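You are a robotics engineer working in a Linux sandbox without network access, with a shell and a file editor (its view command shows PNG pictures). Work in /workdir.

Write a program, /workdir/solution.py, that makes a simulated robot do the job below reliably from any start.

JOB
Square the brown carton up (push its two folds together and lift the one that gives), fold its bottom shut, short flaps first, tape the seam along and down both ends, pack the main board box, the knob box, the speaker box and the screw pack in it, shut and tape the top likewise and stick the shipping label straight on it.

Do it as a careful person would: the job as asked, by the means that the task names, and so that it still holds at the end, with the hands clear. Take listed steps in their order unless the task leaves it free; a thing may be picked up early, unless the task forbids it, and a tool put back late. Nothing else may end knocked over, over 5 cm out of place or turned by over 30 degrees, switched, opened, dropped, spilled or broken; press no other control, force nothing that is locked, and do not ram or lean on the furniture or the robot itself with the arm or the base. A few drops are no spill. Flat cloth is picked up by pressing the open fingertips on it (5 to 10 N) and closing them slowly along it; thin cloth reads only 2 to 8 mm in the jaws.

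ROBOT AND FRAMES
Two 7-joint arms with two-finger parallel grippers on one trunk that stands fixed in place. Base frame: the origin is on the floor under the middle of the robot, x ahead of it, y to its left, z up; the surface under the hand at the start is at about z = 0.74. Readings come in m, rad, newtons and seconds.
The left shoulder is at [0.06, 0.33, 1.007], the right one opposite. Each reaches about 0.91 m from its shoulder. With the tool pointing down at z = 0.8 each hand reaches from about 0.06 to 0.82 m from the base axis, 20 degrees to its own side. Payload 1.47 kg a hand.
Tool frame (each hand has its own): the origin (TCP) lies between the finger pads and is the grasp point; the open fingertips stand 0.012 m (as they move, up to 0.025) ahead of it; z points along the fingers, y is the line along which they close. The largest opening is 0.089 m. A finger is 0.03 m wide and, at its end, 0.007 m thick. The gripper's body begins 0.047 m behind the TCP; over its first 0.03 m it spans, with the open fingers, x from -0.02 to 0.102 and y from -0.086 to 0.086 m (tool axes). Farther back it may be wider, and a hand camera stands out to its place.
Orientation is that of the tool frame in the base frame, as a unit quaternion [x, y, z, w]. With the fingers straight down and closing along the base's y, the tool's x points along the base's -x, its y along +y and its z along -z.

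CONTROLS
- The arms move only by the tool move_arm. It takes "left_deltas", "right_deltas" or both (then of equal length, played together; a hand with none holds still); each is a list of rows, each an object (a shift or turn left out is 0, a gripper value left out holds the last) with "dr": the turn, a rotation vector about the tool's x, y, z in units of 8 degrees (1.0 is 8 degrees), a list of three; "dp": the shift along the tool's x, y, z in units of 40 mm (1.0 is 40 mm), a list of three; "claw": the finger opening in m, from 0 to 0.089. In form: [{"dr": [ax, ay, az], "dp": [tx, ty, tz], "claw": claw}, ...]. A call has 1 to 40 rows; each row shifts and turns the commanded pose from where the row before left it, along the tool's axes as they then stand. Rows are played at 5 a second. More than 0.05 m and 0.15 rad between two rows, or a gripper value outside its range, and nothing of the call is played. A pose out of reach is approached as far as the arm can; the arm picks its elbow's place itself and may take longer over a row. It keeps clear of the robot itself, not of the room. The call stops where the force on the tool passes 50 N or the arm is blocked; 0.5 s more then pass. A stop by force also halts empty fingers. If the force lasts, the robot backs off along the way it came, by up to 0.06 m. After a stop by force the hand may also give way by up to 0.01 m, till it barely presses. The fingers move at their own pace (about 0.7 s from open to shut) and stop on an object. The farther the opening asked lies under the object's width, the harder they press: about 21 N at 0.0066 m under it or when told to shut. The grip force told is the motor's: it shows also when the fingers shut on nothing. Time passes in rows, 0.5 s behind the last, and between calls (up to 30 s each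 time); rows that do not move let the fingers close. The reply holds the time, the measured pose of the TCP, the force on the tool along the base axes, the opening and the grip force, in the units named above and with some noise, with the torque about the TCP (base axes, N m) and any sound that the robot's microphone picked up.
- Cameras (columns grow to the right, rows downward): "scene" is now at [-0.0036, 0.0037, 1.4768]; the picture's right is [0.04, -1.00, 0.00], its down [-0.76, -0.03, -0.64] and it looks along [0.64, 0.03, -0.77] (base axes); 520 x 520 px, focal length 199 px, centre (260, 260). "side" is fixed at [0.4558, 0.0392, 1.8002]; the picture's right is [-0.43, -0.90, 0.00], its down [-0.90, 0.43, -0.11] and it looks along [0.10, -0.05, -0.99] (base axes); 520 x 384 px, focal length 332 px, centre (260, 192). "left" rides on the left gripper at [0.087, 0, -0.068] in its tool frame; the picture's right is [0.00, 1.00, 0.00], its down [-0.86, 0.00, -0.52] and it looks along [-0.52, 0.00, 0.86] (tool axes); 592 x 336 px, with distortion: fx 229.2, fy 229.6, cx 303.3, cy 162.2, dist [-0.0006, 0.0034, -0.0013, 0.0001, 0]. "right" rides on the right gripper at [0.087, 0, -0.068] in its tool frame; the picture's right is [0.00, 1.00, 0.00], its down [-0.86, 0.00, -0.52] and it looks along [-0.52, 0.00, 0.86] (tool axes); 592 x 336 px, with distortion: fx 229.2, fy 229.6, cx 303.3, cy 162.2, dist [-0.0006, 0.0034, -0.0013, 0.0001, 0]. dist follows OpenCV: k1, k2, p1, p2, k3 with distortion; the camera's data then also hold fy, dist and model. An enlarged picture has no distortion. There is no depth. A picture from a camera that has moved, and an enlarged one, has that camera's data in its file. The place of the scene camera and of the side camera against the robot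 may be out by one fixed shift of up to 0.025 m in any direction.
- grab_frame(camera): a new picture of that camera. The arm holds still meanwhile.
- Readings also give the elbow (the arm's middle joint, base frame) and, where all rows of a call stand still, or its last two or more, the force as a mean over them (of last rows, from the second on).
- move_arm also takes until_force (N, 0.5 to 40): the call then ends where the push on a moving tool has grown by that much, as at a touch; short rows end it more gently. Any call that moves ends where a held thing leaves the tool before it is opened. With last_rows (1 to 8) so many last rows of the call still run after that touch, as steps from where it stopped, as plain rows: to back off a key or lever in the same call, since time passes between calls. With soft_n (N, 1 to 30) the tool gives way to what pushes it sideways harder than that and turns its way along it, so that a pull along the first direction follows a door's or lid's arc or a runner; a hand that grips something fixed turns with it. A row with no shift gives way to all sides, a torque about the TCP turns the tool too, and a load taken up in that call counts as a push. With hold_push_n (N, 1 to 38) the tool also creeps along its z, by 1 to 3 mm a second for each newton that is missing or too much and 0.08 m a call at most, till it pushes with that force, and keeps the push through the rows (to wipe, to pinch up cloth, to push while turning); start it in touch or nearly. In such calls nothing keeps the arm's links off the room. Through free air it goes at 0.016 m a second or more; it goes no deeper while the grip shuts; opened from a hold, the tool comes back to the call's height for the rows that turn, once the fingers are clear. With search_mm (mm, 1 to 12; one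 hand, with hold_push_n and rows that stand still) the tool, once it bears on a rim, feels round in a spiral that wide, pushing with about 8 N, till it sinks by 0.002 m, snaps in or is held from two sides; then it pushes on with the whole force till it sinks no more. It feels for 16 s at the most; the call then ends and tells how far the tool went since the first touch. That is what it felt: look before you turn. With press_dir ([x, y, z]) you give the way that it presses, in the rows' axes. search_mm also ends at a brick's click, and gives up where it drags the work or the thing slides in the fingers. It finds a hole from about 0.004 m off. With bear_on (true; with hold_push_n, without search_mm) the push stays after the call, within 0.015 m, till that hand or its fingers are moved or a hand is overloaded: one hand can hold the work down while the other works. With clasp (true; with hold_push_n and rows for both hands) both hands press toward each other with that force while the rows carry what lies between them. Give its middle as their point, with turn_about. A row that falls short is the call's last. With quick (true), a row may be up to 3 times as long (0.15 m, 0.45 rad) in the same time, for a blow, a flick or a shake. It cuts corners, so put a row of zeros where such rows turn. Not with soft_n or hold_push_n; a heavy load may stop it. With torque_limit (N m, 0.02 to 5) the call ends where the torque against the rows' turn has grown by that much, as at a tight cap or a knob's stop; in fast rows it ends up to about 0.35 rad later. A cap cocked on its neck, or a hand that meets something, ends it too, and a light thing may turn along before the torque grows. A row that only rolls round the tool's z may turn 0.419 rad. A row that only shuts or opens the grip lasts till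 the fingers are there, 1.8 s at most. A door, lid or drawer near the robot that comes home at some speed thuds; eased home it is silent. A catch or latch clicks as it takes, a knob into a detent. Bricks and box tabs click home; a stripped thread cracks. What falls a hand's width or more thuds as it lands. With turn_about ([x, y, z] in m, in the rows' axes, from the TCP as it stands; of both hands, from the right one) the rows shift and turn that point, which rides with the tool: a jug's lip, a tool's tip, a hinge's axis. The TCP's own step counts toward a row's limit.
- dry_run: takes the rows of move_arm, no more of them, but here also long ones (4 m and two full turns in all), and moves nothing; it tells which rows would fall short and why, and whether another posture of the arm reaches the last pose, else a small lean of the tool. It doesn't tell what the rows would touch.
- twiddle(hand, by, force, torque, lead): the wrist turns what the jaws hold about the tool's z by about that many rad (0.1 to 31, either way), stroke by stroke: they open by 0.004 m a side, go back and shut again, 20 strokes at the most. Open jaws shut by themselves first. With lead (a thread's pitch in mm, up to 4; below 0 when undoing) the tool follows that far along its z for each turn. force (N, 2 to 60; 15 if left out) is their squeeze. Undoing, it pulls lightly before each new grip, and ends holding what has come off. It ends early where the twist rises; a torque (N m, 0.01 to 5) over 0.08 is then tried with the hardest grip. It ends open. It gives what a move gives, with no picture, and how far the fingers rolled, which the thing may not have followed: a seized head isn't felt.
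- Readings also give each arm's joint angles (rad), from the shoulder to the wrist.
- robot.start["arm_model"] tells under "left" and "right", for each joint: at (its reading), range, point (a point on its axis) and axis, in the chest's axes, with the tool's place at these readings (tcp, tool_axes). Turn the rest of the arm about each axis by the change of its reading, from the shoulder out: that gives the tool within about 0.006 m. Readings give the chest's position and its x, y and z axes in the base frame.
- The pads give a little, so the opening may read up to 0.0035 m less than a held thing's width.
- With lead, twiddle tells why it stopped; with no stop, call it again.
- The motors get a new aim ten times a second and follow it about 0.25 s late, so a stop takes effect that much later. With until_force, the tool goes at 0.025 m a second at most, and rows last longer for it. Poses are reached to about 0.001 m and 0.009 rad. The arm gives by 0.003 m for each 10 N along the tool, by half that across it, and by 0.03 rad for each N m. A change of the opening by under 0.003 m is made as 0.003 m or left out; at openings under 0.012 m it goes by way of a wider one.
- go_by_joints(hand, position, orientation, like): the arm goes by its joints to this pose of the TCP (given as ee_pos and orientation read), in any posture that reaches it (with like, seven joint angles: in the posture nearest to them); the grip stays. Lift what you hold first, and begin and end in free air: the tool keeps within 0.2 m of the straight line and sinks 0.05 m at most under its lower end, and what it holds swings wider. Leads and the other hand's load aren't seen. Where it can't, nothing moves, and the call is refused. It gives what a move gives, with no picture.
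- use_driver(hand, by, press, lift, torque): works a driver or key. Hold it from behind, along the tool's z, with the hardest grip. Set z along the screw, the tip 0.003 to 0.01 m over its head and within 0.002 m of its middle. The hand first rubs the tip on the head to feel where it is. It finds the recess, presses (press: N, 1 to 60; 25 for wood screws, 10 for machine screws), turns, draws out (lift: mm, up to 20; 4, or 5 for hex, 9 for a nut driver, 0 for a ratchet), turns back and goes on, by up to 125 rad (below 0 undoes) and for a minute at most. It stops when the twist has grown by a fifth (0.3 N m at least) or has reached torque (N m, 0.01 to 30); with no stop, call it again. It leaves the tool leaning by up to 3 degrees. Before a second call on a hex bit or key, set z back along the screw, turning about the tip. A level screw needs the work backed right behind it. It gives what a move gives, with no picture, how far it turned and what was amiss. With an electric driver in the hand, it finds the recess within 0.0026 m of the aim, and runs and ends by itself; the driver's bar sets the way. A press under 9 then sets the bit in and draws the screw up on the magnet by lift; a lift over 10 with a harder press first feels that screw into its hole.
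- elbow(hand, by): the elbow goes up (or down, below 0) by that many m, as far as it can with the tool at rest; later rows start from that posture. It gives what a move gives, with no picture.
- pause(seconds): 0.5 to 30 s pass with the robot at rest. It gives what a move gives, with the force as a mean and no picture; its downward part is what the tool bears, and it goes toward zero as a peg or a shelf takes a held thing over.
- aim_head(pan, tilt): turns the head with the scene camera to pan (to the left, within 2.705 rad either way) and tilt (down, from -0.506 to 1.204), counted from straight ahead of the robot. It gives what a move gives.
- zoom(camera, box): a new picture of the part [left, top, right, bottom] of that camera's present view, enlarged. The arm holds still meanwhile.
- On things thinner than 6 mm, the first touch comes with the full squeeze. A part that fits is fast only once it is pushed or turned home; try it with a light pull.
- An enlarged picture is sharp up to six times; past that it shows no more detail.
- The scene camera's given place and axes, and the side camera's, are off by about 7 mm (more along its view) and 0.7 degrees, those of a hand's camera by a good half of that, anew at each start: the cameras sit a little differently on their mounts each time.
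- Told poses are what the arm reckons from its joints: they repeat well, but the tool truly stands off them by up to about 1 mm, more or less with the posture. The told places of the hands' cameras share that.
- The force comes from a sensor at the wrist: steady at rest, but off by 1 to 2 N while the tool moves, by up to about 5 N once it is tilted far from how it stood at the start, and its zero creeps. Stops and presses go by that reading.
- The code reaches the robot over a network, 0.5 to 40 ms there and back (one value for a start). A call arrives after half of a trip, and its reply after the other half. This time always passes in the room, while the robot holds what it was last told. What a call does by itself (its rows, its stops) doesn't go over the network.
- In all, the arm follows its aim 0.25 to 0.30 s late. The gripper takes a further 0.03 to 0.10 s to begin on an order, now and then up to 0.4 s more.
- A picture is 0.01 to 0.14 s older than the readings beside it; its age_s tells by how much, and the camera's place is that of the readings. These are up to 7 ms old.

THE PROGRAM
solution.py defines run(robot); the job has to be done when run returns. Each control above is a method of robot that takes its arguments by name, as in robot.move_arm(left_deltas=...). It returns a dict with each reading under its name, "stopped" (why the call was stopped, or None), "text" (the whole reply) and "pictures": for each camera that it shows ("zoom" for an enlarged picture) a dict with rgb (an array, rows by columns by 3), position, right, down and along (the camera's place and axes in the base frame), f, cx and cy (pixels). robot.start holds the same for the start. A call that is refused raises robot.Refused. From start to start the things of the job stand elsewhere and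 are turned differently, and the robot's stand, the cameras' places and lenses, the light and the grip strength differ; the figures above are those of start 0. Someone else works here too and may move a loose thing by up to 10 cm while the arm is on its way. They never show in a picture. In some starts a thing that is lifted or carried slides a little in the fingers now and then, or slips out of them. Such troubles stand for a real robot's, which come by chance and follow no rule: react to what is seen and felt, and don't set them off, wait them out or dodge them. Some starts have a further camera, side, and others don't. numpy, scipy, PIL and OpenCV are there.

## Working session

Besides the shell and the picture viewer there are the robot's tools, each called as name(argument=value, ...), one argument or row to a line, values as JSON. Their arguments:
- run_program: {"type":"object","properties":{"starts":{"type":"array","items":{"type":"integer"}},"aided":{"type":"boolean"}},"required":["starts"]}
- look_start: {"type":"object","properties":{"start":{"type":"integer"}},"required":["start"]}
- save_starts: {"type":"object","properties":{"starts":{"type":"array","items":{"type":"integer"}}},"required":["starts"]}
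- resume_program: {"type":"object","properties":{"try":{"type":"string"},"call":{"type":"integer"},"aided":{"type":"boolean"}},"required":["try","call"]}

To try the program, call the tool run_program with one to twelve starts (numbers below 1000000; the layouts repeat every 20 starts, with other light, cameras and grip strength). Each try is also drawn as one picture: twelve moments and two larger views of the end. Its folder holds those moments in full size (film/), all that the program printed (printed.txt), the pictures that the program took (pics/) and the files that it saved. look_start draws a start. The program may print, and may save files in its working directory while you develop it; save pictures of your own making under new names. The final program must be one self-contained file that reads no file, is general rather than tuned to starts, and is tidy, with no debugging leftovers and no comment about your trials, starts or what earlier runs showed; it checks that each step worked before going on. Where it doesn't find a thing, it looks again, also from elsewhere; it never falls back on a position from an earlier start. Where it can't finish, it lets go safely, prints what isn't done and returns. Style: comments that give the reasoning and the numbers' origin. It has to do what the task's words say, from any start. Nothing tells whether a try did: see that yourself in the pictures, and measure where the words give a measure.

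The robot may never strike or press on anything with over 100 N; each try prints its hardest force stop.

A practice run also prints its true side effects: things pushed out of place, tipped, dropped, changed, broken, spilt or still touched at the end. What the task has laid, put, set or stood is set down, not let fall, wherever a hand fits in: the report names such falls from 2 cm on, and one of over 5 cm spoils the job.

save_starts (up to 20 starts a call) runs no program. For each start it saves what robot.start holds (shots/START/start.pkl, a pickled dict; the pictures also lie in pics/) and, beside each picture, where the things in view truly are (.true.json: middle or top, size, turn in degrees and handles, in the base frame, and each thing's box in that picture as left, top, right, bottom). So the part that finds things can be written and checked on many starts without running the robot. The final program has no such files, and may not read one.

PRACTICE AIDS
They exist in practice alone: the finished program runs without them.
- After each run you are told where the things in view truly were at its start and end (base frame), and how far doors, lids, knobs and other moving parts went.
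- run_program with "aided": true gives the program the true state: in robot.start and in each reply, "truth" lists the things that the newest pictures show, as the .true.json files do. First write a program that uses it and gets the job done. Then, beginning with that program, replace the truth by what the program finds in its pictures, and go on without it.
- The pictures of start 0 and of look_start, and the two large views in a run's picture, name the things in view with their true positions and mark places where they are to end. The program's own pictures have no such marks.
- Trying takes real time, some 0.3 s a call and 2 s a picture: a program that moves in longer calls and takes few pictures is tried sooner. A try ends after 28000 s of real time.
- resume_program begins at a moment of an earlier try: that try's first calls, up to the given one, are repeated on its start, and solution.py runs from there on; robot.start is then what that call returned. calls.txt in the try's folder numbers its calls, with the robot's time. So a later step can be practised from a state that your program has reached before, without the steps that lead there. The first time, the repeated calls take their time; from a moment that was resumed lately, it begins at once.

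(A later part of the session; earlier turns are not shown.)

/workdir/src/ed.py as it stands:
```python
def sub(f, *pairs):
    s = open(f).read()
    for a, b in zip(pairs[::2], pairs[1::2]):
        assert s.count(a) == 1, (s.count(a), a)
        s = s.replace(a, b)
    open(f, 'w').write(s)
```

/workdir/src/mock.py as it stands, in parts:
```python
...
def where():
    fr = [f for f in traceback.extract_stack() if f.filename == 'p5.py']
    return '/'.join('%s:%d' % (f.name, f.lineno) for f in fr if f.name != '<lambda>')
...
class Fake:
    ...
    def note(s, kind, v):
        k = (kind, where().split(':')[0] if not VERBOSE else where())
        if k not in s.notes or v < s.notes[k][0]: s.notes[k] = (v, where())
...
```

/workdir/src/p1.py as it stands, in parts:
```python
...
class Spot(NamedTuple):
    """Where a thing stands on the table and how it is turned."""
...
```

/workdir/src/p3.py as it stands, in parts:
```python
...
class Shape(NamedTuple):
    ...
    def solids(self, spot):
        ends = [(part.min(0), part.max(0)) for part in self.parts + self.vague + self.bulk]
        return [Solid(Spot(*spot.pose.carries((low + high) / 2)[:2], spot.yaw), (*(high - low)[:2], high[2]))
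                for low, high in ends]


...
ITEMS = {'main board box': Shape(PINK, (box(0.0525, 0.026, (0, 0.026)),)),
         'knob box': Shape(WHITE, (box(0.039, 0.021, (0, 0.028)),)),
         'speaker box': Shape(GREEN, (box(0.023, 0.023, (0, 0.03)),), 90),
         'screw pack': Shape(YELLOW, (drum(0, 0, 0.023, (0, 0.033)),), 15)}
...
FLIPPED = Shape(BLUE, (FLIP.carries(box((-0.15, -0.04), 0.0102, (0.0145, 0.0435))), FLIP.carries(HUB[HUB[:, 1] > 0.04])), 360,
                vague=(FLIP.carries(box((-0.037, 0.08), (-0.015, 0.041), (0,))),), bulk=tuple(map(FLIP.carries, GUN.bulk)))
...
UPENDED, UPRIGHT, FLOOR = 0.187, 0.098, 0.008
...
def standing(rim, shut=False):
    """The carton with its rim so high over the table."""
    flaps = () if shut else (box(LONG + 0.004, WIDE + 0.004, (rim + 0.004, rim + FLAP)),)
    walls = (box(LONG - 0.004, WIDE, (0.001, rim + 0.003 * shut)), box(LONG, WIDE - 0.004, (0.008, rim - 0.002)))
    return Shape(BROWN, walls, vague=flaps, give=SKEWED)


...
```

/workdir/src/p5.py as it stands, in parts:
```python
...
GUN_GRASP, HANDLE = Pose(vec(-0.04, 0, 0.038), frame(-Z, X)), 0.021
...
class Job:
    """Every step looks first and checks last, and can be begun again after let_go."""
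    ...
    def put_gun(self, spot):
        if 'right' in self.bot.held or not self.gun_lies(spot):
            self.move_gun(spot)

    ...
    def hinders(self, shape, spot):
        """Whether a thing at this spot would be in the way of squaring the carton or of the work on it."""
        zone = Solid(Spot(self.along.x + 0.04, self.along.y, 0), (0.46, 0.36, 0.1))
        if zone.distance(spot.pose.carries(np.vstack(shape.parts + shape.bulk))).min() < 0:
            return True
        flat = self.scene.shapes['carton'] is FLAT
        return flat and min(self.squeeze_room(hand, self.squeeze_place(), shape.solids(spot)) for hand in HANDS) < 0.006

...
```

```bash
cd /workdir/src; sed -n 421,834p p5.py; cat p6.py
```

```text
        for _ in range(4):
            bot.call('pause', seconds=hold)
            bot.move(right=arc, step=0.008)
            bot.call('pause', seconds=2)
            lean = self.lean_of_tube(Spot(*middle.at(-0.13)[:2], spot.yaw))
            print('lean', lean)
            if lean > -2:
                break
            hold = min(-0.8 * lean, 15)
            bot.move(right=arc[::-1], step=0.008)
        bot.leave(left=rim.m * 0.02 + Z * 0.04, right=Z * 0.04)
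        bot.leave(left=rim.m * 0.02 + Z * 0.18, right=Z * 0.08)

    def squeeze(self, across):
        """The force between the hands; across points from the right one to the left."""
        return (self.bot.force('left') - self.bot.force('right')) @ across / 2

    def carry(self, hold, across, goal, height):
        """Clasps the carton between the half-open fingers of both hands, and stands it at goal with its rim at height.

        hold(hand, share, lift, out) is a hand's pose at a share of the way, out from the wall along across."""
        bot, shares = self.bot, np.linspace(0, 1, 19)

        def both(*how):
            return {hand: hold(hand, *how) for hand in HANDS}

        self.approach(**{h: [hold(h, 0, 0.12, 0.045), hold(h, 0, 0, 0.02)] + [hold(h, t, 0.04, 0) for t in shares[::2]]
                         + [hold(h, 1, 0, 0), hold(h, 1, 0.1, 0.04)] for h in HANDS})
        bot.move(**both(0, 0.11, 0.04), claw=0.06, rest=2)
        bot.move(**both(0, 0, 0.015), step=0.02, rest=3)
        zero = self.squeeze(across)
        for out in np.arange(0.003, -0.0111, -0.002):
            bot.move(**both(0, 0, out), step=0.003, rest=3)
            if self.squeeze(across) - zero > 7.5:
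                break
        print('squeeze', out, self.squeeze(across) - zero)
        expect(self.squeeze(across) - zero > 5, 'the hands do not meet the carton')
        bot.move(**both(0, 0.04, out), step=0.008)
        way = {h: [hold(h, t, 0.04, out) for t in shares] for h in HANDS}
        try:
            bot.move(**{h: way[h] + [hold(h, 1, 0.01, out)] for h in HANDS}, step=0.012, turn=0.09)
        except Stuck:    # back the way it came, rather than let it fall
            last = np.argmin([rows_between(pose, bot.pose('left'), 0.001, 0.01) for pose in way['left']])
            bot.move(**{h: way[h][last::-1] + [hold(h, 0, 0, out)] for h in HANDS}, step=0.012, turn=0.09)
            raise
        self.height = height
        self.scene.note('carton', standing(height), goal)
        bot.move(**both(1, -0.001, out), step=0.003, rest=2)
        bot.move(**both(1, 0, 0.03), step=0.005)
        bot.sync(*HANDS)
        bot.move(**both(1, 0.1, 0.04))

    def tip_up(self):
        """Tips the lying carton onto its top flaps, which brings the bottom flaps up."""
        def hold(hand, share, lift, out):
            m, (c, s) = heading(start.yaw + (self.across.yaw - start.yaw) * share), cs(90 * share)
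            centre = middle + (self.across.pose.p - middle) * share
            centre[2] = TABLE + lift + WIDE * c + (END - 0.001) * s
            R = rot(m, 90 * share - 30) @ leaning(SIDE[hand] * m, 50, SIDE[hand] * m)
            return placing((-0.015, 0, fingertip(0.06)), centre + SIDE[hand] * m * (LONG + out), R)

        if self.scene.shapes['carton'] is TUBE:
            middle, start = self.scene.locate('carton', turn=45).carries((0, 0, WIDE)), self.scene.spots['carton']
            self.carry(hold, heading(start.yaw), self.across, UPENDED)
        self.see_carton()

    def turn_over(self):
        """Rolls the carton half a turn between the hands. They lean from 30 degrees up to 30 down on the way,
        so that they come from above at both ends, and bear on whichever edge of the fingertips leads."""
        def hold(hand, share, lift, out):
            (c, s), outward, lean = cs(180 * share), SIDE[hand] * rim.h, 30 - 60 * share
            height = lift + LONG * s + (0.112 * c if c > 0 else -0.0795 * c)
            roll, edge = rot(rim.h, -180 * share), math.copysign(0.015, lean)
            point = vec(spot.x, spot.y, TABLE + height) + roll @ (outward * (WIDE + out) + Z * edge)
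            return placing((-edge, 0, fingertip(0.06)), point, roll @ frame(-outward * cs(lean)[0] - Z * cs(lean)[1], -Z))

        if self.height == UPENDED:
            rim, spot = self.see_carton(shut=True), self.scene.spots['carton']
            self.carry(hold, rim.h, spot, UPRIGHT)
        rim = self.see_carton()
        expect(self.taped(rim, (LONG,), (-0.085, -0.075)), "the tape's end is not at the carton's foot")

    def swing(self, goal):
        """Takes the carton by the top of a long flap and turns it to the goal."""
        bot = self.bot
        self.see_carton()
        spot = self.scene.spots['carton']
        if spot.matches(goal, 0.012, 4):
            return
        way = [top_pinch(rim_of(Spot(*(vec(*spot) + (vec(*goal) - spot) * t)), self.height)) for t in np.linspace(0, 1, 8)]
        bot.park('left')
        self.approach(right=[way[0].raised(0.07)] + way + [way[-1].raised(0.07)])
        bot.grip('right', 0.06)
        bot.move(right=way[0], step=0.015)
        bot.grip('right', 0)
        bot.move(right=[pose.raised(0.002) for pose in way] + way[-1:], step=0.01, turn=0.06, rest=2)
        bot.grip('right', 0.04)
        bot.sync('right')
        bot.leave(right=Z * 0.07)
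        self.scene.note('carton', standing(self.height), goal)
        self.see_carton()
        expect(self.scene.spots['carton'].matches(goal, 0.012, 4), 'the carton did not follow the hand')

    # ------------------------------------------------------------ closing

    def fold_short_flaps(self):
        """Folds both at once, so that their pushes cancel. Held well past level, they stay low."""
        bot = self.bot
        self.swing(self.across)
        rim = rim_of(self.scene.spots['carton'], self.height)

        def way(*angles):
            return {h: [folding(rim.at(SIDE[h] * 0.115), SIDE[h] * rim.m, a, 40 - min(a, 90) / 4) for a in angles] for h in HANDS}

        self.approach(**{h: [path[0].raised(0.07)] + path for h, path in way(-20, 30, 80, 118).items()})
        bot.move(**{h: [path[0].raised(0.06), path[0]] for h, path in way(-20).items()}, step=0.015, claw=0, rest=3)
        zero = {h: bot.force(h) for h in HANDS}
        bot.move(**way(*range(-10, 111, 10), 118), step=0.01, rest=3)
        pushes = [np.linalg.norm(bot.force(h) - zero[h]) for h in HANDS]
        print('pushes', pushes)
        bot.call('pause', seconds=10)
        bot.move(**way(100, 80, 60, 40), step=0.01)
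        bot.leave(left=Z * 0.08, right=Z * 0.08)
        expect(min(pushes) > 2, 'a short flap was not felt')

    def fold_far_flap(self):
        """The short flaps stand up a little and would catch the long one, so the right hand holds both down."""
        bot = self.bot
        self.swing(self.across)
        rim = rim_of(self.scene.spots['carton'], self.height)
        pin = placing((-0.015, 0, 0.014), rim.at(h=-0.005, z=-0.003), leaning(-rim.h, 15, rim.h))
        pinch, ready = side_pinch(rim, 0), side_pinch(rim, 0).shifted(rim.m * 0.05)
        bot.park('right')
        self.approach(left=[ready.raised(0.1), ready] + [side_pinch(rim, a) for a in (0, 40, 75)],
                      right=[pin.raised(0.13), pin])
        bot.grip('right', 0.085)
        bot.move(left=[ready, pinch], step=0.015, claw=0.04)
        bot.grip('left', 0)
        bot.move(right=pin.raised(0.045), step=0.02, rest=3)
        zero = bot.force('right')
        bot.move(right=pin, step=0.008, rest=3)
        print('pin', bot.force('right') - zero)
        expect(1.2 < (bot.force('right') - zero)[2] < 25, 'the short flaps are not where they should be')
        bot.move(left=[side_pinch(rim, a) for a in range(5, 46, 5)], step=0.006)
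        bot.leave(right=Z * 0.13 - rim.h * 0.03)
        bot.move(left=[side_pinch(rim, a) for a in range(50, 76, 5)], step=0.006)
        bot.call('pause', seconds=6)
        bot.move(left=[side_pinch(rim, a) for a in range(70, 44, -5)], step=0.006)
        bot.grip('left', 0.03)
        bot.leave(left=rim.m * 0.06)
        bot.leave(left=Z * 0.08)

    def fold_last_flap(self):
        """The left hand pins its flap, and with it the carton, while the right hand folds the other."""
        bot = self.bot
        self.swing(self.along)
        rim = rim_of(self.scene.spots['carton'], self.height)

        def way(hand, *angles):
            return [folding(rim.at(h=SIDE[hand] * 0.091), SIDE[hand] * rim.h, a, 25, 0.069 - 0.003 * SIDE[hand]) for a in angles]

        first = {'left': way('left', 25)[0], 'right': way('right', -15)[0]}
        self.approach(**{h: [first[h].raised(0.07), first[h]] + way(h, 60, 94) for h in HANDS})
        bot.move(**{h: [first[h].raised(0.06), first[h]] for h in HANDS}, step=0.015, claw=0)
        bot.move(left=way('left', *range(34, 95, 10)), step=0.006)
        bot.press('left', 14)
        print('left', bot.pose('left').p[2] - way('left', 90)[0].p[2])
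        expect(bot.pose('left').p[2] - way('left', 90)[0].p[2] < 0.008, 'a long flap does not go down')
        bot.move(right=way('right', *range(-6, 95, 10)), step=0.008, rest=3)
        print('right', bot.pose('right').p[2] - way('right', 90)[0].p[2], bot.force('right'))
        bot.call('pause', seconds=6)
        bot.sync('left')
        bot.move(**{h: way(h, 80, 65, 50, 35) for h in HANDS}, step=0.01)
        bot.leave(left=Z * 0.06, right=Z * 0.06)

    def tape(self):
        bot, scene = self.bot, self.scene
        bot.park('right')
        scene.locate('gun')
        if self.gun_home:    # it may have fallen
            self.put_gun(self.gun_rest or self.gun_home)
        rim = self.see_carton()
        seam = placing((0.015, 0, fingertip(0.07)), rim.at(0.09, z=0.005), leaning(rim.m, 12, rim.m))
        self.approach(left=[seam.raised(0.1), seam, self.side_pin(rim).raised(0.02)])
        bot.grip('left', 0.07)
        bot.move(left=seam, step=0.01)
        bot.press('left', 14)
        print('seam', bot.pose('left').p[2] - seam.p[2])
        expect(bot.pose('left').p[2] - seam.p[2] < 0.005, 'the flaps do not lie flat')
        rim = self.see_carton(shut=True, hands=())
        self.take('right', 'gun', GUN_GRASP, HANDLE)
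        self.run_gun(rim)
        bot.sync('left')
        bot.leave(left=Z * 0.1)
        bot.park('left')
        rim = self.see_carton(shut=True)
        expect(self.taped(rim, np.linspace(-0.11, 0.11, 12), (0.002,)), 'the tape does not cover the seam')
        expect(self.taped(rim, (LONG,), (-0.012, -0.022, -0.032)), 'the tape does not run down the near end')

    def taped(self, rim, ms, zs):
        """Whether the head sees tape on both sides of the seam's line there. It is redder than the card, even in glare."""
        points = np.array([[rim.at(m, h, z) for h in (-0.05, -0.008, 0.008, 0.05)] for m in ms for z in zs])
        view = self.scene.view('scene', rim.at() + box(0.15, 0.15, 0.1))
        red = sample(view.colours, view.project(points))[..., 0]
        print('taped', (red[:, 1:3].min(1) - np.median(red[:, ::3])).round(2))
        return (red[:, 1:3] - np.median(red[:, ::3]) > 0.25 * (ORANGE - BROWN)[0]).all()

    @staticmethod
    def side_pin(rim):
        """Closed fingers on the left flap, clear of the gun's way."""
        R = leaning(rim.h, 35, rim.m)
        return placing((0, -0.007 * np.sign(R[2, 1]), TIP), rim.at(0.03, 0.068, 0.002), R)

    def run_gun(self, rim):
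        """Rolls up the far end, along the seam and down the near end. Tape sticks where the roller bears with 3 N.

        At the far end the gun leans as little as the leaflet behind it allows, since its side plate would meet the rim.
        It stays near upright while the left hand is ahead of it. For the near end it leans 57 degrees: with less the
        side plate meets the rim again, with more the handle comes near the robot."""
        bot, corners = self.bot, self.bot.held['right'].corners

        def tool(m, z, lean):
            return taping(rim, m, z, lean).then(GUN_GRASP)

        def before_leaflet(*place):
            x, _, z = self.scene.spots['leaflet'].pose.inverse().then(taping(rim, *place)).carries(corners).T
            return (SLOPE * z - x).min()

        low, far = next((w for w in ((-0.062, 9), (-0.05, 13)) if before_leaflet(-0.142, *w) > 0.01), (-0.04, 16))
        aside = [tool(-0.1, 0.1, lean).shifted(-0.15 * rim.h) for lean in (57, far)]
        bot.reach('right', *aside, tool(-0.142, 0.04, far), tool(-0.13, low, far), tool(-0.117, 0.012, far),
                  tool(-0.04, 0.012, 0), tool(0.13, 0.012, 57), tool(0.125, -0.065, 57), tool(0.24, -0.06, 8))
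        bot.move(right=aside, rest=5)
        zero = bot.force('right')
        expect(not self.scene.gun_has_slid(), 'the gun has slid in the fingers')
        bot.sync('right')

        def bear(face, want, lean, m, z, tries=3):
            """Rolls on to m and z, and from there in or out till the roller bears on the face with about want."""
            normal = vec(face @ rim.m, face[2])
            # Hand and grip give about 1 mm for each N across the gun, and far less along it.
            give = 0.0003 + 0.0005 * (normal @ vec(-cs(lean)[0], cs(lean)[1])) ** 2
            for _ in range(tries):
                bot.move(right=tool(m, z, lean), step=0.005, turn=0.05, rest=3)
                force = (bot.force('right') - zero) @ face
                print('   roll', np.round((m, z, lean), 4), round(force, 1))
                m, z = vec(m, z) + normal * np.clip(force - want, -3.5, 3.5) * give
                if 0.7 * want < force < 1.5 * want:
                    break
            expect(2 < force < 20, 'the roller does not bear on the carton as it should')
            return m, z

        bot.move(right=[tool(-0.145, 0.04, far), tool(-0.142, low, far)], step=0.02)
        bot.heard, m = '', -0.133
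        for z in np.linspace(low, -0.004, 5):
            m, _ = bear(-rim.m, 5, far, m, z, 8 if z == low else 3)
        bot.move(right=[tool(-LONG + 0.002 + (m + LONG - 0.002) * cs(a)[0], 0.011 * cs(a)[1], far) for a in (0, 30, 60, 90)],
                 step=0.005)
        z = 0.0105
        for m, lean in ((-0.105, far), (-0.075, far / 2), (-0.04, 0), (0, 14), (0.04, 28), (0.08, 43), (0.108, 55)):
            _, z = bear(Z, 7, lean, m, z - 0.001 * (m >= 0), 5)
            if lean == 0:    # from here on the tape holds the flaps, and the left hand makes way
                pin = self.side_pin(rim)
                bot.sync('left')
                bot.leave(left=Z * 0.025)
                bot.grip('left', 0)
                bot.move(left=pin.raised(0.015))
                bot.move(left=pin, step=0.005)
                bot.press('left', 18)
        # The leaning gun would spring back onto the top rather than round the corner, so it runs out past it.
        bot.move(right=[tool(m, z, 57) for m, z in ((0.122, z + 0.002), (0.139, z + 0.002), (0.137, -0.008))], step=0.005)
        m = 0.13
        for z in np.linspace(-0.01, -0.064, 5):
            m, _ = bear(rim.m, 5, 57, m, z, 8 if z > -0.02 else 3)
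        # Drawn away and stood up, the gun brings its blade onto the tape.
        bot.move(right=[tool(m, -0.06, lean) for m, lean in ((0.14, 52), (0.16, 42), (0.2, 22), (0.22, 15), (0.245, 8))],
                 step=0.007, turn=0.06)
        bot.move(right=[tool(0.19, 0.03, 8), *aside[::-1]])
        expect('snap' in bot.heard, 'the tape was not cut')

    # ------------------------------------------------------------ packing

    def way_in(self, name):
        """A grasp that suits both the table and the item's slot, the slot, and the hand's way there; or None."""
        shape, spot, carton = self.scene.shapes[name], self.scene.spots[name], self.scene.spots['carton']
        width, place = shape.size[1], rim_of(carton, 0).at(*SLOTS[name][:2])
        for grasp in grasps(shape, (0, 10, -10)):
            at = spot.pose.then(grasp)
            for turn in np.arange(0, 360, max(shape.period, 30)) if self.room(name, at, width) > 0.002 else ():
                slot = Spot(*place[:2], carton.yaw + turn)
                to = slot.pose.raised(FLOOR).then(grasp)
                way = [at.raised(FLOOR + OVER), to.raised(OVER), to]
                spread = abs(carton.pose.inverse().then(to).carries(hand_outline(width + 0.01))).max(0)
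                if (spread[:2] < INSIDE - 0.004).all() and self.is_easy('left', [at.backed(0.13), at] + way):
                    return grasp, slot, way

    def pack(self, name):
        bot, scene = self.bot, self.scene
        bot.park(*HANDS)
        self.swing(self.across)
        if name in self.packed or name in scene.fallen and self.contains(name):
            bot.solids.pop(name, None)
            return
        bot.park(*HANDS)
        scene.locate(name)
        plan = self.way_in(name)
        if not plan:
            self.swing(self.across._replace(y=self.across.y - 0.08))
            bot.park('right')
            self.move_aside(name)
            self.swing(self.across)
            bot.park('right')
            plan = self.way_in(name)
        expect(plan, 'the %s cannot be taken' % name)
        (grasp, slot, way), (_, width, height) = plan, scene.shapes[name].size
        self.take('left', name, grasp, width, way)
        bot.move(left=way[0], step=0.03)
        self.approach(left=way[1:])
        self.set_down('left', slot, FLOOR, OVER, OVER - 0.01, UPRIGHT - FLOOR - height - 0.02)
        self.packed.add(name)
        del bot.solids[name]
        if SLOTS[name][2]:
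            self.push_aside(width, *SLOTS[name])
        bot.leave(left=Z * (way[1].p[2] - bot.aim['left'].p[2]))
        self.contains(name)

    def push_aside(self, width, m, h, aside):
        """Slides an item toward the long wall with closed fingers, as far as nothing is in the way.
        The hand leans so that its body stays in the middle, between the flaps."""
        bot, rim = self.bot, rim_of(self.scene.spots['carton'], FLOOR)
        start, end = (placing((0, 0, TIP), rim.at(np.sign(m) * 0.046, middle + width / 2 + reach, 0.005),
                              leaning(rim.h, lean, -np.sign(m) * rim.m))
                      for middle, reach, lean in ((h, 0.018, -7), (aside, 0.008, 4)))
        bot.grip('left', 0)
        bot.move(left=start.raised(max(bot.aim['left'].p[2] - start.p[2], 0.032)), step=0.01)
        if not bot.touch('left', start, 5):
            bot.touch('left', end, 8)
            bot.move(left=bot.aim['left'].shifted(0.015 * rim.h), step=0.006)

    def contains(self, name):
        """Looks into the carton from above: do the things on its floor cover as much as with this item?"""
        scene, areas = self.scene, [np.prod(ITEMS[n].size[:2]) for n in list(SLOTS)[:list(SLOTS).index(name) + 1]]
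        scene.overlook('left', scene.spots['carton'], 0.38)
        steps = [np.arange(-half, half, 0.002) for half in INSIDE]
        points = scene.spots['carton'].pose.carries(block(*steps, (FLOOR + 0.028,))).reshape(len(steps[0]), -1, 3)
        view = scene.view('left', points.reshape(-1, 3))
        colours = cv2.blur(sample(view.colours, view.project(points)), (3, 3))
        red, green, _ = (colours - np.median(colours, (0, 1))).transpose(2, 0, 1)    # card in the shade is only redder
        covered = cv2.morphologyEx(np.uint8(np.maximum(-red, abs(green)) > 0.2), cv2.MORPH_OPEN, np.ones((5, 5)))
        print('contains', name, covered.sum() * 0.04, sum(areas) * 1e4)
        return covered.sum() * 0.002 ** 2 > sum(areas) - 0.4 * areas[-1]

    # ------------------------------------------------------------ the label

    def peel_label(self):
        """Pinches the label's overhang and draws it off the feeder toward its front."""
        bot, scene = self.bot, self.scene
        if 'left' not in bot.held:
            scene.locate('label', turn=30)
            scene.overlook('left', scene.spots['label'])
            expect(scene.look('label', LABEL, scene.spots['label'], 0.03, 'left', 10), 'the label has been moved')
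            label = scene.spots['label'].pose
            edge, ahead = label.carries((-0.057, 0, 0.075)), label.R[:, 0]
            before, pinch, *pull = [label_pinch(edge + ahead * x + Z * z, ahead, 25) for x, z in (
                (-0.02, 0.012), (0.012, -0.003), (-0.01, 0.004), (-0.1, 0.02), (-0.1, 0.15))]
            bot.reach('left', before.backed(0.03).raised(0.08), before, pinch, *pull,
                      *laying(rim_of(scene.spots['carton'], UPRIGHT)))
            bot.move(left=before, step=0.02, claw=0.025, rest=2)
            expect(scene.stands('label', 0.012, 6), 'the label has been moved')
            bot.move(left=pinch, step=0.006, rest=2)
            bot.grip('left', 0)
            bot.held['left'] = Hold('label', label.inverse().then(pinch), 0, LABEL.parts[0])
            bot.move(left=pull[:2], step=0.006)
            bot.move(left=pull[2], step=0.02)
        if scene.stands('label', 0.012, 6):
            del bot.held['left']
            raise Stuck('the label stayed on the feeder')

    def lay_label(self):
        """The right hand dabs the label's far end on before the left one lets go."""
        bot = self.bot
        if 'left' not in bot.held:
            return
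        rim = self.see_carton(shut=True)
        _, *arc, out, away = laying(rim)
        self.approach(left=laying(rim), right=[rubbing(rim, -0.03, -0.12, 0.12), rubbing(rim, -0.025)])
        bot.grip('right', 0)
        bot.move(left=arc, step=0.006, rest=2)
        bot.move(right=rubbing(rim, -0.025))
        bot.touch('right', rubbing(rim, -0.025, z=-0.01), 8)
        del bot.held['left']
        bot.move(left=arc[-1].raised(0.004), claw=0.008, rest=3)
        bot.move(left=out, step=0.004)
        bot.move(left=away, step=0.03)
        bot.sync('right')
        bot.leave(right=Z * 0.06)

    def rub_label(self):
        bot, scene = self.bot, self.scene
        bot.park('left')
        rim = rim_of(scene.spots['carton'], UPRIGHT)
        bot.reach('right', rubbing(rim, 0, z=0.06), rubbing(rim, 0))
        bot.grip('right', 0)
        for m in (0, 0.025, 0.045, -0.045):
            bot.move(right=rubbing(rim, m))
            expect(bot.touch('right', rubbing(rim, m, z=-0.01), 8), 'the fingers do not meet the carton')
            bot.leave(right=Z * 0.02)
        bot.leave(right=Z * 0.08)
        bot.park('right')
        rim, yaw = self.see_carton(shut=True), scene.spots['carton'].yaw
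        meant = Spot(*rim.at(h=BESIDE)[:2], yaw)
        pose, share = scene.view_of(STUCK_LABEL, meant, 0.03).fit(STUCK_LABEL, meant.pose)
        print('label', moved_by(meant.pose.inverse().then(pose)), share)
        expect(share > 0.5 and spot_of(pose).matches(meant, 0.02, 5), 'the label does not lie straight on the carton')


def run(robot):
    job = Job(robot)
    steps = job.steps()
    for done, (what, step) in enumerate(steps):
        for _ in range(3):
            try:
                step()
                break
            except (Stuck, robot.Refused) as trouble:
                print('Trouble trying to %s: %s' % (what, trouble))
                job.let_go(keep=('label',))
        else:
            job.let_go()
            print('Not done: ' + '; '.join(what for what, _ in steps[done:]))
            return
    print('The carton is packed, taped and labelled.')
```

```bash
cd /workdir/src; cat dv.sh mk.sh devlog.py sm.sh rp.sh jl.py sh.py ed.py; cat mock.py
```

```text
#!/bin/bash
# dv.sh LAST TRIES [rundir step [patch]]  -> dev build
cd /workdir/src
if [ -n "$3" ]; then R="('$3', $4)"; grep "^#$4 " ../runs/$3/log.txt; else R=None; fi
echo "KEEP = True; LAST = $1; TRIES = $2; RESUME = $R; PATCH = '''$5'''" > /tmp/cfg.py
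cat p1.py p2.py p3.py p4.py p5.py devlog.py /tmp/cfg.py x2.py > ../solution.py
python3 -c "import ast;ast.parse(open('/workdir/solution.py').read())"
#!/bin/bash
cd /workdir/src; cat "$@" > /workdir/solution.py; python3 -m pyflakes /workdir/solution.py 2>/dev/null | grep -v redefinition

# ---- dev only
import builtins, pickle, os, time, traceback
np.set_printoptions(precision=4, suppress=True, linewidth=220)
class _Log:
    f = None; n = 0; pics = 0; truth = {}; keep = False; last = None
def print(*a, **k):
    if _Log.f is None: _Log.f = open('log.txt', 'w')
    builtins.print(*a, **k, file=_Log.f, flush=True)
def truth(r):
    return {t['name']: t for t in r.get('truth') or []}
def moved_by(pose):
    return (pose.p * 1000).round(1), Rotation.from_matrix(pose.R).as_rotvec(degrees=True).round(1)
def state(T):
    c = T.get('brown carton')
    s = ' '.join('%s=%s' % (''.join(w[0] for w in n.split()[2:]), t['now']) for n, t in sorted(T.items()) if 'now' in t)
    return '%s %s' % (c and (c['centre'], c['yaw'], c['tilt']), s)
_call = Bot.call
def call(self, control, **a):
    _Log.n += 1
    try:
        r = _call(self, control, **a)
    except self.robot.Refused as e:
        print('   REFUSED', _Log.n, control, str(e)[:200]); raise
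    _Log.last = r
    if control not in ('zoom', 'grab_frame'):
        keep = ('_ee_pos', '_contact_force', '_mean force', '_torque', '_gripper_', '_joint angles')
        fr = '/'.join(f.name for f in traceback.extract_stack()[-6:-1] if f.name not in ('play', '<genexpr>', 'call'))
        with open('replies.txt', 'a') as f:
            f.write('%d t=%.1f %s %s %s\n' % (_Log.n, r['clock'], fr, {k: v for k, v in a.items() if 'deltas' not in k and k not in ('position', 'orientation', 'like', 'press_dir')}, r['stopped'] or ''))
            for h in HANDS:
                if h + '_deltas' in a or a.get('hand') == h or control == 'pause':
                    f.write('    %s aim %s ' % (h, self.aim[h].p.round(4).tolist()) + ' '.join('%s=%s' % (k[1:6], r[h + k + ('width' if k == '_gripper_' else '')]) for k in keep if h + k + ('width' if k == '_gripper_' else '') in r) + ' g=%s\n' % r[h + '_gripper_force'])
            for l in r['text'].split('\n'):
                if l.startswith('heard'): f.write('    ' + l[:100] + '\n')
    if truth(r):
        _Log.truth = truth(r)
        for h, hold in self.held.items():
            key = {'gun': 'blue tape gun', 'label': 'shipping label'}.get(hold.name, hold.name); t = _Log.truth.get(key)
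            if t:
                m = self.pose(h).then(hold.grasp.inverse()); c = m.inverse().carries(t['centre'])
                print('    held', _Log.n, hold.name, (c * 1000).round(1), 'tilt', t.get('tilt'), '%.0f' % math.degrees(math.acos(np.clip(m.R[2, 2], -1, 1))), 'yaw %.0f' % wrapped(t['yaw'] - spot_of(m).yaw, 90))
    extra = [l[:130] for l in r['text'].split('\n') if not l.startswith(('left_', 'right_', 'chest', 'head ', 'clock', 'stops so far', 'left joints', 'right joints')) and 'rip' not in l[:12] and 'as much as was asked' not in l]
    if extra and control not in ('zoom', 'grab_frame'): print('   !! call', _Log.n, control, extra)
    if control == 'go_by_joints': print('   joints', _Log.n, a['hand'], np.round(a['like'], 1), 't=%.0f' % r['clock'])
    if control == 'zoom':
        _Log.pics += 1
        if _Log.keep:
            pic = r['pictures']['zoom']; d = {'truth': r.get('truth'), 'camera': a['camera'], 'pic': dict(pic)}; d['pic']['rgb'] = cv2.imencode('.png', pic['rgb'])[1]
            pickle.dump(d, open('v%03d.pkl' % _Log.n, 'wb'))
    return r
Bot.call = call
def tspot(T, n, shape):
    key = {'gun': 'blue tape gun', 'label': 'shipping label', 'carton': 'brown carton'}.get(n, n)
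    if key not in T: return None
    t = T[key]; c = t['centre']
    if n == 'carton':
        if shape.size[2] > 0.05 and shape is not TUBE and 'brown carton inside' in T: c = T['brown carton inside']['top']
        return Spot(c[0], c[1], t['yaw'] + 180)
    if n == 'gun': return Spot(*(vec(*c) - 0.017 * heading(t['yaw'] + 90))[:2], t['yaw'])
    if n == 'leaflet': return Spot(*(vec(*c) - 0.0965 * heading(t['yaw'] + 90))[:2], t['yaw'] + 90)
    return Spot(c[0], c[1], t['yaw'] + 90)
_search = View.search
def search(self, *a, **k):
    r = _search(self, *a, **k); _Log.share = r[1]; return r
View.search = search
_look = Scene.look
def look(self, name, shape, around, radius, camera='scene', *a, **k):
    pose = _look(self, name, shape, around, radius, camera, *a, **k)
    s = tspot(_Log.truth, name, shape); e = ''
    if s and pose is not None:
        d = pose.p - s.pose.p; e = 'err %.1f %.1f %.1f' % (d[0] * 1000, d[1] * 1000, wrapped(spot_of(pose).yaw - s.yaw, shape.period))
    print('  look', _Log.n, name, camera, 'NONE' if pose is None else np.round(self.spots[name], 3), '%.2f' % _Log.share, e, state(_Log.truth) if name == 'carton' else '')
    return pose
Scene.look = look
_stands = Scene.stands
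def stands(self, name, *a):
    r = _stands(self, name, *a)
    if not r: print('  NOT STANDING', _Log.n, name)
    return r
Scene.stands = stands
_calibrate = calibrate
def calibrate(*a):
    r = _calibrate(*a); print('  calibrate', r[0] and np.array(list(r[0].values())).round(4).tolist(), r[2]); return r
#!/bin/bash
# sm.sh RUN : short summary of a batch
for d in /workdir/runs/$1_*; do echo "== $(basename $d) refused $(grep -c REFUSED $d/log.txt)"; grep -E "TROUB|GAVE|Error|could not|^label|^END" $d/log.txt | cut -c1-170 | head -${2:-8}; done
#!/bin/bash
# rp.sh RUN A B : replies from call A to B
awk -v a=$2 -v b=$3 '$2 ~ /^t=/ {p=($1>=a && $1<=b)} p' /workdir/runs/$1/replies.txt | sed -E 's/ aim \[[^]]*\]//; s/ torqu=\[[^]]*\]//; s/ conta=\[[^]]*\] mean/ mean/' | cut -c1-${4:-200}
# jl.py: load a pickled job offline:  from jl import *; job = load('048_start0', 9)
import sys, types, pickle, builtins
_g = globals()
for _f in 'p1 p2 p3 p4 p5 p6'.split(): exec(compile(open('/workdir/src/%s.py' % _f).read(), _f + '.py', 'exec'), _g)
np.set_printoptions(precision=3, suppress=True, linewidth=200)
sys.modules['sol'] = sys.modules[__name__]
class Rob:
    class Refused(Exception): pass
def load(run, step):
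    known = dict(robot=Rob(), FLAT=FLAT, TUBE=TUBE, GUN=GUN, FLIPPED=FLIPPED, LABEL=LABEL, LEAFLET=LEAFLET, **ITEMS)
    u = pickle.Unpickler(open('/workdir/runs/%s/job%02d.pkl' % (run, step), 'rb')); u.persistent_load = lambda k: known[k]
    return u.load()[0]
# sh.py run cols scale n n n ... : montage of saved zooms
import sys
from vload import *
run = glob.glob('/workdir/runs/%s*' % sys.argv[1])[0]
ns = [int(a) for a in sys.argv[4:]]
montage([vload('%s/v%03d.pkl' % (run, n))['pic']['rgb'] for n in ns], int(sys.argv[2]), scale=float(sys.argv[3]), names=ns)
def sub(f, *pairs):
    s = open(f).read()
    for a, b in zip(pairs[::2], pairs[1::2]):
        assert s.count(a) == 1, (s.count(a), a)
        s = s.replace(a, b)
    open(f, 'w').write(s)
# dry run of the job with a kinematic robot and a scene that always confirms the program's expectation
import sys, pickle, time, traceback, builtins
for f in 'p1 p2 p3 p4 p5 p6'.split(): exec(compile(open(f + '.py').read(), f + '.py', 'exec'))
np.set_printoptions(precision=3, suppress=True, linewidth=200)
L = pickle.load(open('layouts.pkl', 'rb'))
EDGE = [.43, .43, .38, .26, .42, .32, .38, .43, .32, .32, .32, .33, .32, .2, .43, .22, .31, .37, .37, .32]
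VERBOSE = '-v' in sys.argv
def out(*a): builtins.print(*a, flush=True)
def print(*a, **k):
    if a and str(a[0]).startswith(('Trouble', 'The ', 'Not done')): out('  ', *a)
def where():
    fr = [f for f in traceback.extract_stack() if f.filename == 'p5.py']
    return '/'.join('%s:%d' % (f.name, f.lineno) for f in fr if f.name != '<lambda>')
def expect(c, trouble):
    if not c and not any(w in trouble for w in ('felt', 'do not meet', 'does not meet', 'not where they', 'not cut', 'did not get down', 'missed', 'does not bear', 'straight on')):
        raise Stuck(trouble + ' @' + where())
class Fake:
    class Refused(Exception): pass
    def __init__(s, n):
        s.start = pickle.load(open('../shots/%d/start.pkl' % n, 'rb')); b = Bot(s); s.arms = b.arms
        s.q = {h: b.joints(h) for h in HANDS}; s.cmd = {h: s.fk(h) for h in HANDS}; s.w = {h: 0.089 for h in HANDS}; s.t = 0; s.calls = 0
        for h in HANDS:
            s.start[h + '_ee_pos'] = s.cmd[h].p; s.start[h + '_orientation'] = Rotation.from_matrix(s.cmd[h].R).as_quat()
        s.notes = {}; s.job = None; s.jumps = 0
    def fk(s, h):
        p, R, _, _ = s.arms[h].forward(s.q[h]); return Pose(p[0], R[0])
    def reply(s, text=''):
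        s.calls += 1
        r = {'stopped': None, 'text': text, 'clock': s.t}
        for h in HANDS:
            p = s.fk(h)
            r.update({h + '_ee_pos': p.p, h + '_orientation': Rotation.from_matrix(p.R).as_quat(), h + '_contact_force': [0, 0, 0],
                      h + '_gripper_width': s.w[h], h + '_joint angles': s.q[h][0]})
        return r
    def note(s, kind, v):
        k = (kind, where().split(':')[0] if not VERBOSE else where())
        if k not in s.notes or v < s.notes[k][0]: s.notes[k] = (v, where())
    def watch(s):
        links = {h: s.arms[h].links(s.q[h])[0] for h in HANDS}
        g = np.linalg.norm(links['left'][:, None] - links['right'], axis=2).min()
        if g < 0.135: s.note('arm-arm', g)
        b = s.job.bot
        for h in HANDS:
            a = s.arms[h]; m = np.minimum(s.q[h] - a.low, a.high - s.q[h]).min()
            if m < 0.08: s.note('limit ' + h, m)
            pts = s.fk(h).carries(hand_outline(s.w[h]))
            for name, sol in b.solids.items():
                if name == 'carton': continue
                d = min(x.distance(pts).min() for x in sol)
                if d < 0.004 and not any(w in where() for w in ('take', 'set_down')) and not (name == 'label' and 'peel' in where()): s.note('hand %s %s' % (h, name), d)
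                if h in b.held and b.held[h].name != name:
                    d = min(x.distance(s.fk(h).then(b.held[h].grasp.inverse()).carries(b.held[h].corners)).min() for x in sol)
                    if d < 0.004: s.note('load %s %s' % (h, name), d)
            for name, sol in b.solids.items():
                d = clearance(links[h][:-2], sol).min()
                if d < 0.06 and not (name == "carton" and d > 0.025): s.note('links %s %s' % (h, name), d)
            if pts[:, 2].min() < TABLE - 0.001 and 'set_down' not in where() and 'square' not in where(): s.note('table ' + h, pts[:, 2].min() - TABLE)
        d = np.linalg.norm(s.fk('left').carries(b.outline('left'))[:, None] - s.fk('right').carries(b.outline('right')), axis=2).min()
        if d < 0.02: s.note('hand-hand', d)
    def move_arm(s, until_force=None, hold_push_n=None, bear_on=None, press_dir=None, **D):
        D = {k[:-7]: v for k, v in D.items()}
        assert len({len(v) for v in D.values()}) == 1 and 1 <= len(next(iter(D.values()))) <= 40
        for i in range(len(next(iter(D.values())))):
            for h, rows in D.items():
                r = rows[i]; dp = np.array(r['dp']) * 0.04; dr = np.array(r['dr']) * math.radians(8)
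                assert np.linalg.norm(dp) <= 0.05 and np.linalg.norm(dr) <= 0.15, (dp, dr)
                s.cmd[h] = s.cmd[h].then(Pose(dp, Rotation.from_rotvec(dr).as_matrix()))
                if 'claw' in r:
                    assert 0 <= r['claw'] <= 0.089
                    s.w[h] = r['claw']
                    fr = sys._getframe()
                    while fr and fr.f_code.co_name != 'take': fr = fr.f_back
                    if fr and r['claw'] == 0: s.w[h] = fr.f_locals['width']
                for _ in range(4):
                    s.q[h], e, _ = s.arms[h].step(s.q[h], s.cmd[h]); s.q[h] = np.clip(s.q[h], s.arms[h].low, s.arms[h].high)
                if e[0] > 0.004:
                    s.cmd[h] = s.fk(h); return s.reply(h + ' hand out of reach @' + where())
            s.t += 0.2; s.watch()
        s.t += 0.5
        return s.reply('heard: snap')
    def go_by_joints(s, hand, position, orientation, like):
        q0 = s.q[hand]; s.jumps += 1
        if VERBOSE: out('    joints', hand, np.round(like, 1), where())
        for t in np.linspace(0, 1, 12): s.q[hand] = q0 + (np.array([like]) - q0) * t; s.watch()
        s.cmd[hand] = Pose(vec(*position), Rotation.from_quat(orientation).as_matrix())
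        for _ in range(3): s.q[hand], e, _ = s.arms[hand].step(s.q[hand], s.cmd[hand])
        s.t += 4; return s.reply()
    def pause(s, seconds): s.t += seconds; return s.reply()
    def aim_head(s, **k): return s.reply()
def survey(self):
    n = self.bot.robot.n; l = L[n]; e = EDGE[n]; self.bot.park(*HANDS)
    self.table = np.float32([[e, -0.75], [e + 0.7, -0.75], [e + 0.7, 0.45], [e, 0.45]]).reshape(-1, 1, 2)
    self.note('carton', FLAT, Spot(*l['carton'])); self.note('gun', GUN, Spot(*l['gun'])); self.note('label', LABEL, Spot(*l['shipping label']))
    self.note('leaflet', LEAFLET, Spot(e + 0.465, -0.25, 0))
    for k in ITEMS: self.note(k, ITEMS[k], Spot(*l[k]))
    spot = self.spots['carton']
    for hand in HANDS:
        for lean, x, back, height in ((31, -1, 0.1, 0.24), (0, 1, 0.08, 0.27)):
            pose = spot.pose.then(Pose(vec(-0.09 + SIDE[hand] * 0.05, back, height), leaning(Y, lean, x * Y))); self.bot.reach(hand, pose.shifted(self.bot.arms[hand].pull(pose.p, 0.64)))
        self.bot.park(hand)
def look(self, name, shape, around, radius, camera='scene', turn=180):
    return self.note(name, shape, around).pose
Scene.look = look
Scene.survey = survey; Scene.look = look; Scene.stands = lambda s, n, *a: not (n == 'label' and s.bot.held); Scene.view = lambda *a: None; Scene.gun_has_slid = lambda *a: False
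Job.taped = lambda *a: True; moved_by = lambda p: 0; Scene.view_of = lambda *a: type('V', (), {'fit': lambda s, sh, p: (p, 1)})()
def contains(self, name): self.scene.overlook('left', self.scene.spots['carton'], 0.38); return True
Job.contains = contains
_n = [0]
def squeeze(self, across):
    if sys._getframe(1).f_code.co_name != 'push_folds': return 0
    return 14 if 'zero' in sys._getframe(1).f_locals else 0
Job.squeeze = squeeze
_init = Job.__init__
def init(self, robot): _init(self, robot); robot.job = self
Job.__init__ = init
_plan = Bot.plan
_reach = Bot.reach
def reach(self, hand, *path):
    try: _reach(self, hand, *path)
    except Stuck as e: raise Stuck(str(e) + ' @' + where())
    other = HANDS[hand == 'left']
    st = self.arms[hand].strain(self.joints(hand), subdivided(list(path)), self.obstacles(), self.arms[other].links(self.joints(other))[0])[0]
    if st > 2.5: self.robot.note('strain ' + hand, -st)
Bot.reach = reach
_aside = Job.move_aside
def aside(self, name):
    a = self.scene.spots[name]; _aside(self, name); out('   aside', name, np.round(a, 2), '->', np.round(self.scene.spots[name], 2))
Job.move_aside = aside
for n in [int(a) for a in sys.argv[1:] if a[0] != '-']:
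    t0 = time.time(); r = Fake(n); r.n = n; out('== layout', n)
    try: run(r)
    except Exception: out(traceback.format_exc()[-900:])
    for (k, _), (v, w) in r.notes.items(): out('   %s %.3f %s' % (k, v, w))
    out('   sim %.0f s, %d calls, %d jumps, cpu %.0f' % (r.t, r.calls, r.jumps, time.time() - t0))
```

```bash
cd /workdir/src; python3 - <<'E'
from ed import sub
sub('mock.py', "                    if fr and r['claw'] == 0: s.w[h] = fr.f_locals['width']\n",
"                    if fr and r['claw'] == 0: s.w[h] = fr.f_locals['width']\n                    elif r['claw'] == 0 and 'turn_gun_over' in where(): s.w[h] = HANDLE\n",
"for n in [int(a) for a in sys.argv[1:] if a[0] != '-']:\n",
"""if '-f' in sys.argv:
    def steps(self):
        def flip():
            self.scene.note('carton', standing(UPENDED), self.along); self.gun_home = self.scene.spots['gun']
            for k in ITEMS:
                if self.hinders(ITEMS[k], self.scene.spots[k]): del self.bot.solids[k]
            g = self.gun_home
            self.scene.note('gun', FLIPPED, Spot(g.x - 0.03, g.y - 0.03, g.yaw + 30)); self.put_gun(g)
        return [('look', self.look_round), ('flip', flip)]
    Job.steps = steps
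for n in [int(a) for a in sys.argv[1:] if a[0] != '-']:
""")
E
(OMP_NUM_THREADS=1 timeout 550 python3 mock.py -f 0 3 9 13 15 > /tmp/m1.txt 2>&1 &) ; OMP_NUM_THREADS=1 timeout 550 python3 mock.py 3 7 15 > /tmp/m2.txt 2>&1; cat /tmp/m1.txt /tmp/m2.txt | cut -c1-200
```

```text
== layout 0
   The carton is packed, taped and labelled.
   strain right -19.413 put_gun:217/move_gun:237/turn_gun_over:253/take:173
   hand-hand 0.008 put_gun:217/move_gun:237/turn_gun_over:264
   sim 124 s, 51 calls, 7 jumps, cpu 16
== layout 3
   The carton is packed, taped and labelled.
   hand-hand 0.008 put_gun:217/move_gun:237/turn_gun_over:264
   sim 116 s, 49 calls, 6 jumps, cpu 17
== layout 9
   The carton is packed, taped and labelled.
   hand-hand 0.008 put_gun:217/move_gun:237/turn_gun_over:264
   sim 117 s, 49 calls, 9 jumps, cpu 14
== layout 13
   The carton is packed, taped and labelled.
   hand-hand 0.008 put_gun:217/move_gun:237/turn_gun_over:264
   sim 116 s, 49 calls, 10 jumps, cpu 15
== layout 15
   The carton is packed, taped and labelled.
   hand-hand 0.008 put_gun:217/move_gun:237/turn_gun_over:264
   sim 120 s, 49 calls, 7 jumps, cpu 18
== layout 3
   The carton is packed, taped and labelled.
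   hand right gun 0.001 tip_up:484/carry:453
   hand-hand 0.016 fold_last_flap:589
   strain right -2.777 tape:612/run_gun:651
   hand-hand 0.018 tape:612/run_gun:681/bear:664
   limit right 0.074 tape:612/run_gun:691
   load right leaflet -0.000 tape:612/run_gun:673
   strain left -3.242 peel_label:786
   sim 1066 s, 496 calls, 19 jumps, cpu 95
== layout 7
   aside speaker box [  0.62   0.04 267.  ] -> [0.5  0.28 0.  ]
   The carton is packed, taped and labelled.
   load left label -0.001 make_room:329/move_aside:355/take:192
   hand right gun 0.001 tip_up:484/carry:450
   hand-hand 0.016 fold_last_flap:589
   strain right -2.732 tape:612/run_gun:651
   hand-hand 0.018 tape:612/run_gun:681/bear:664
   sim 1063 s, 494 calls, 17 jumps, cpu 102
== layout 15
   aside main board box [0.3  0.11 1.  ] -> [ 0.42  0.28 90.  ]
   The carton is packed, taped and labelled.
   hand-hand 0.016 fold_last_flap:589
   strain right -2.868 tape:612/run_gun:651
   load right leaflet -0.018 tape:612/run_gun:673
   hand-hand 0.018 tape:612/run_gun:681/bear:664
   sim 1071 s, 495 calls, 23 jumps, cpu 80
```

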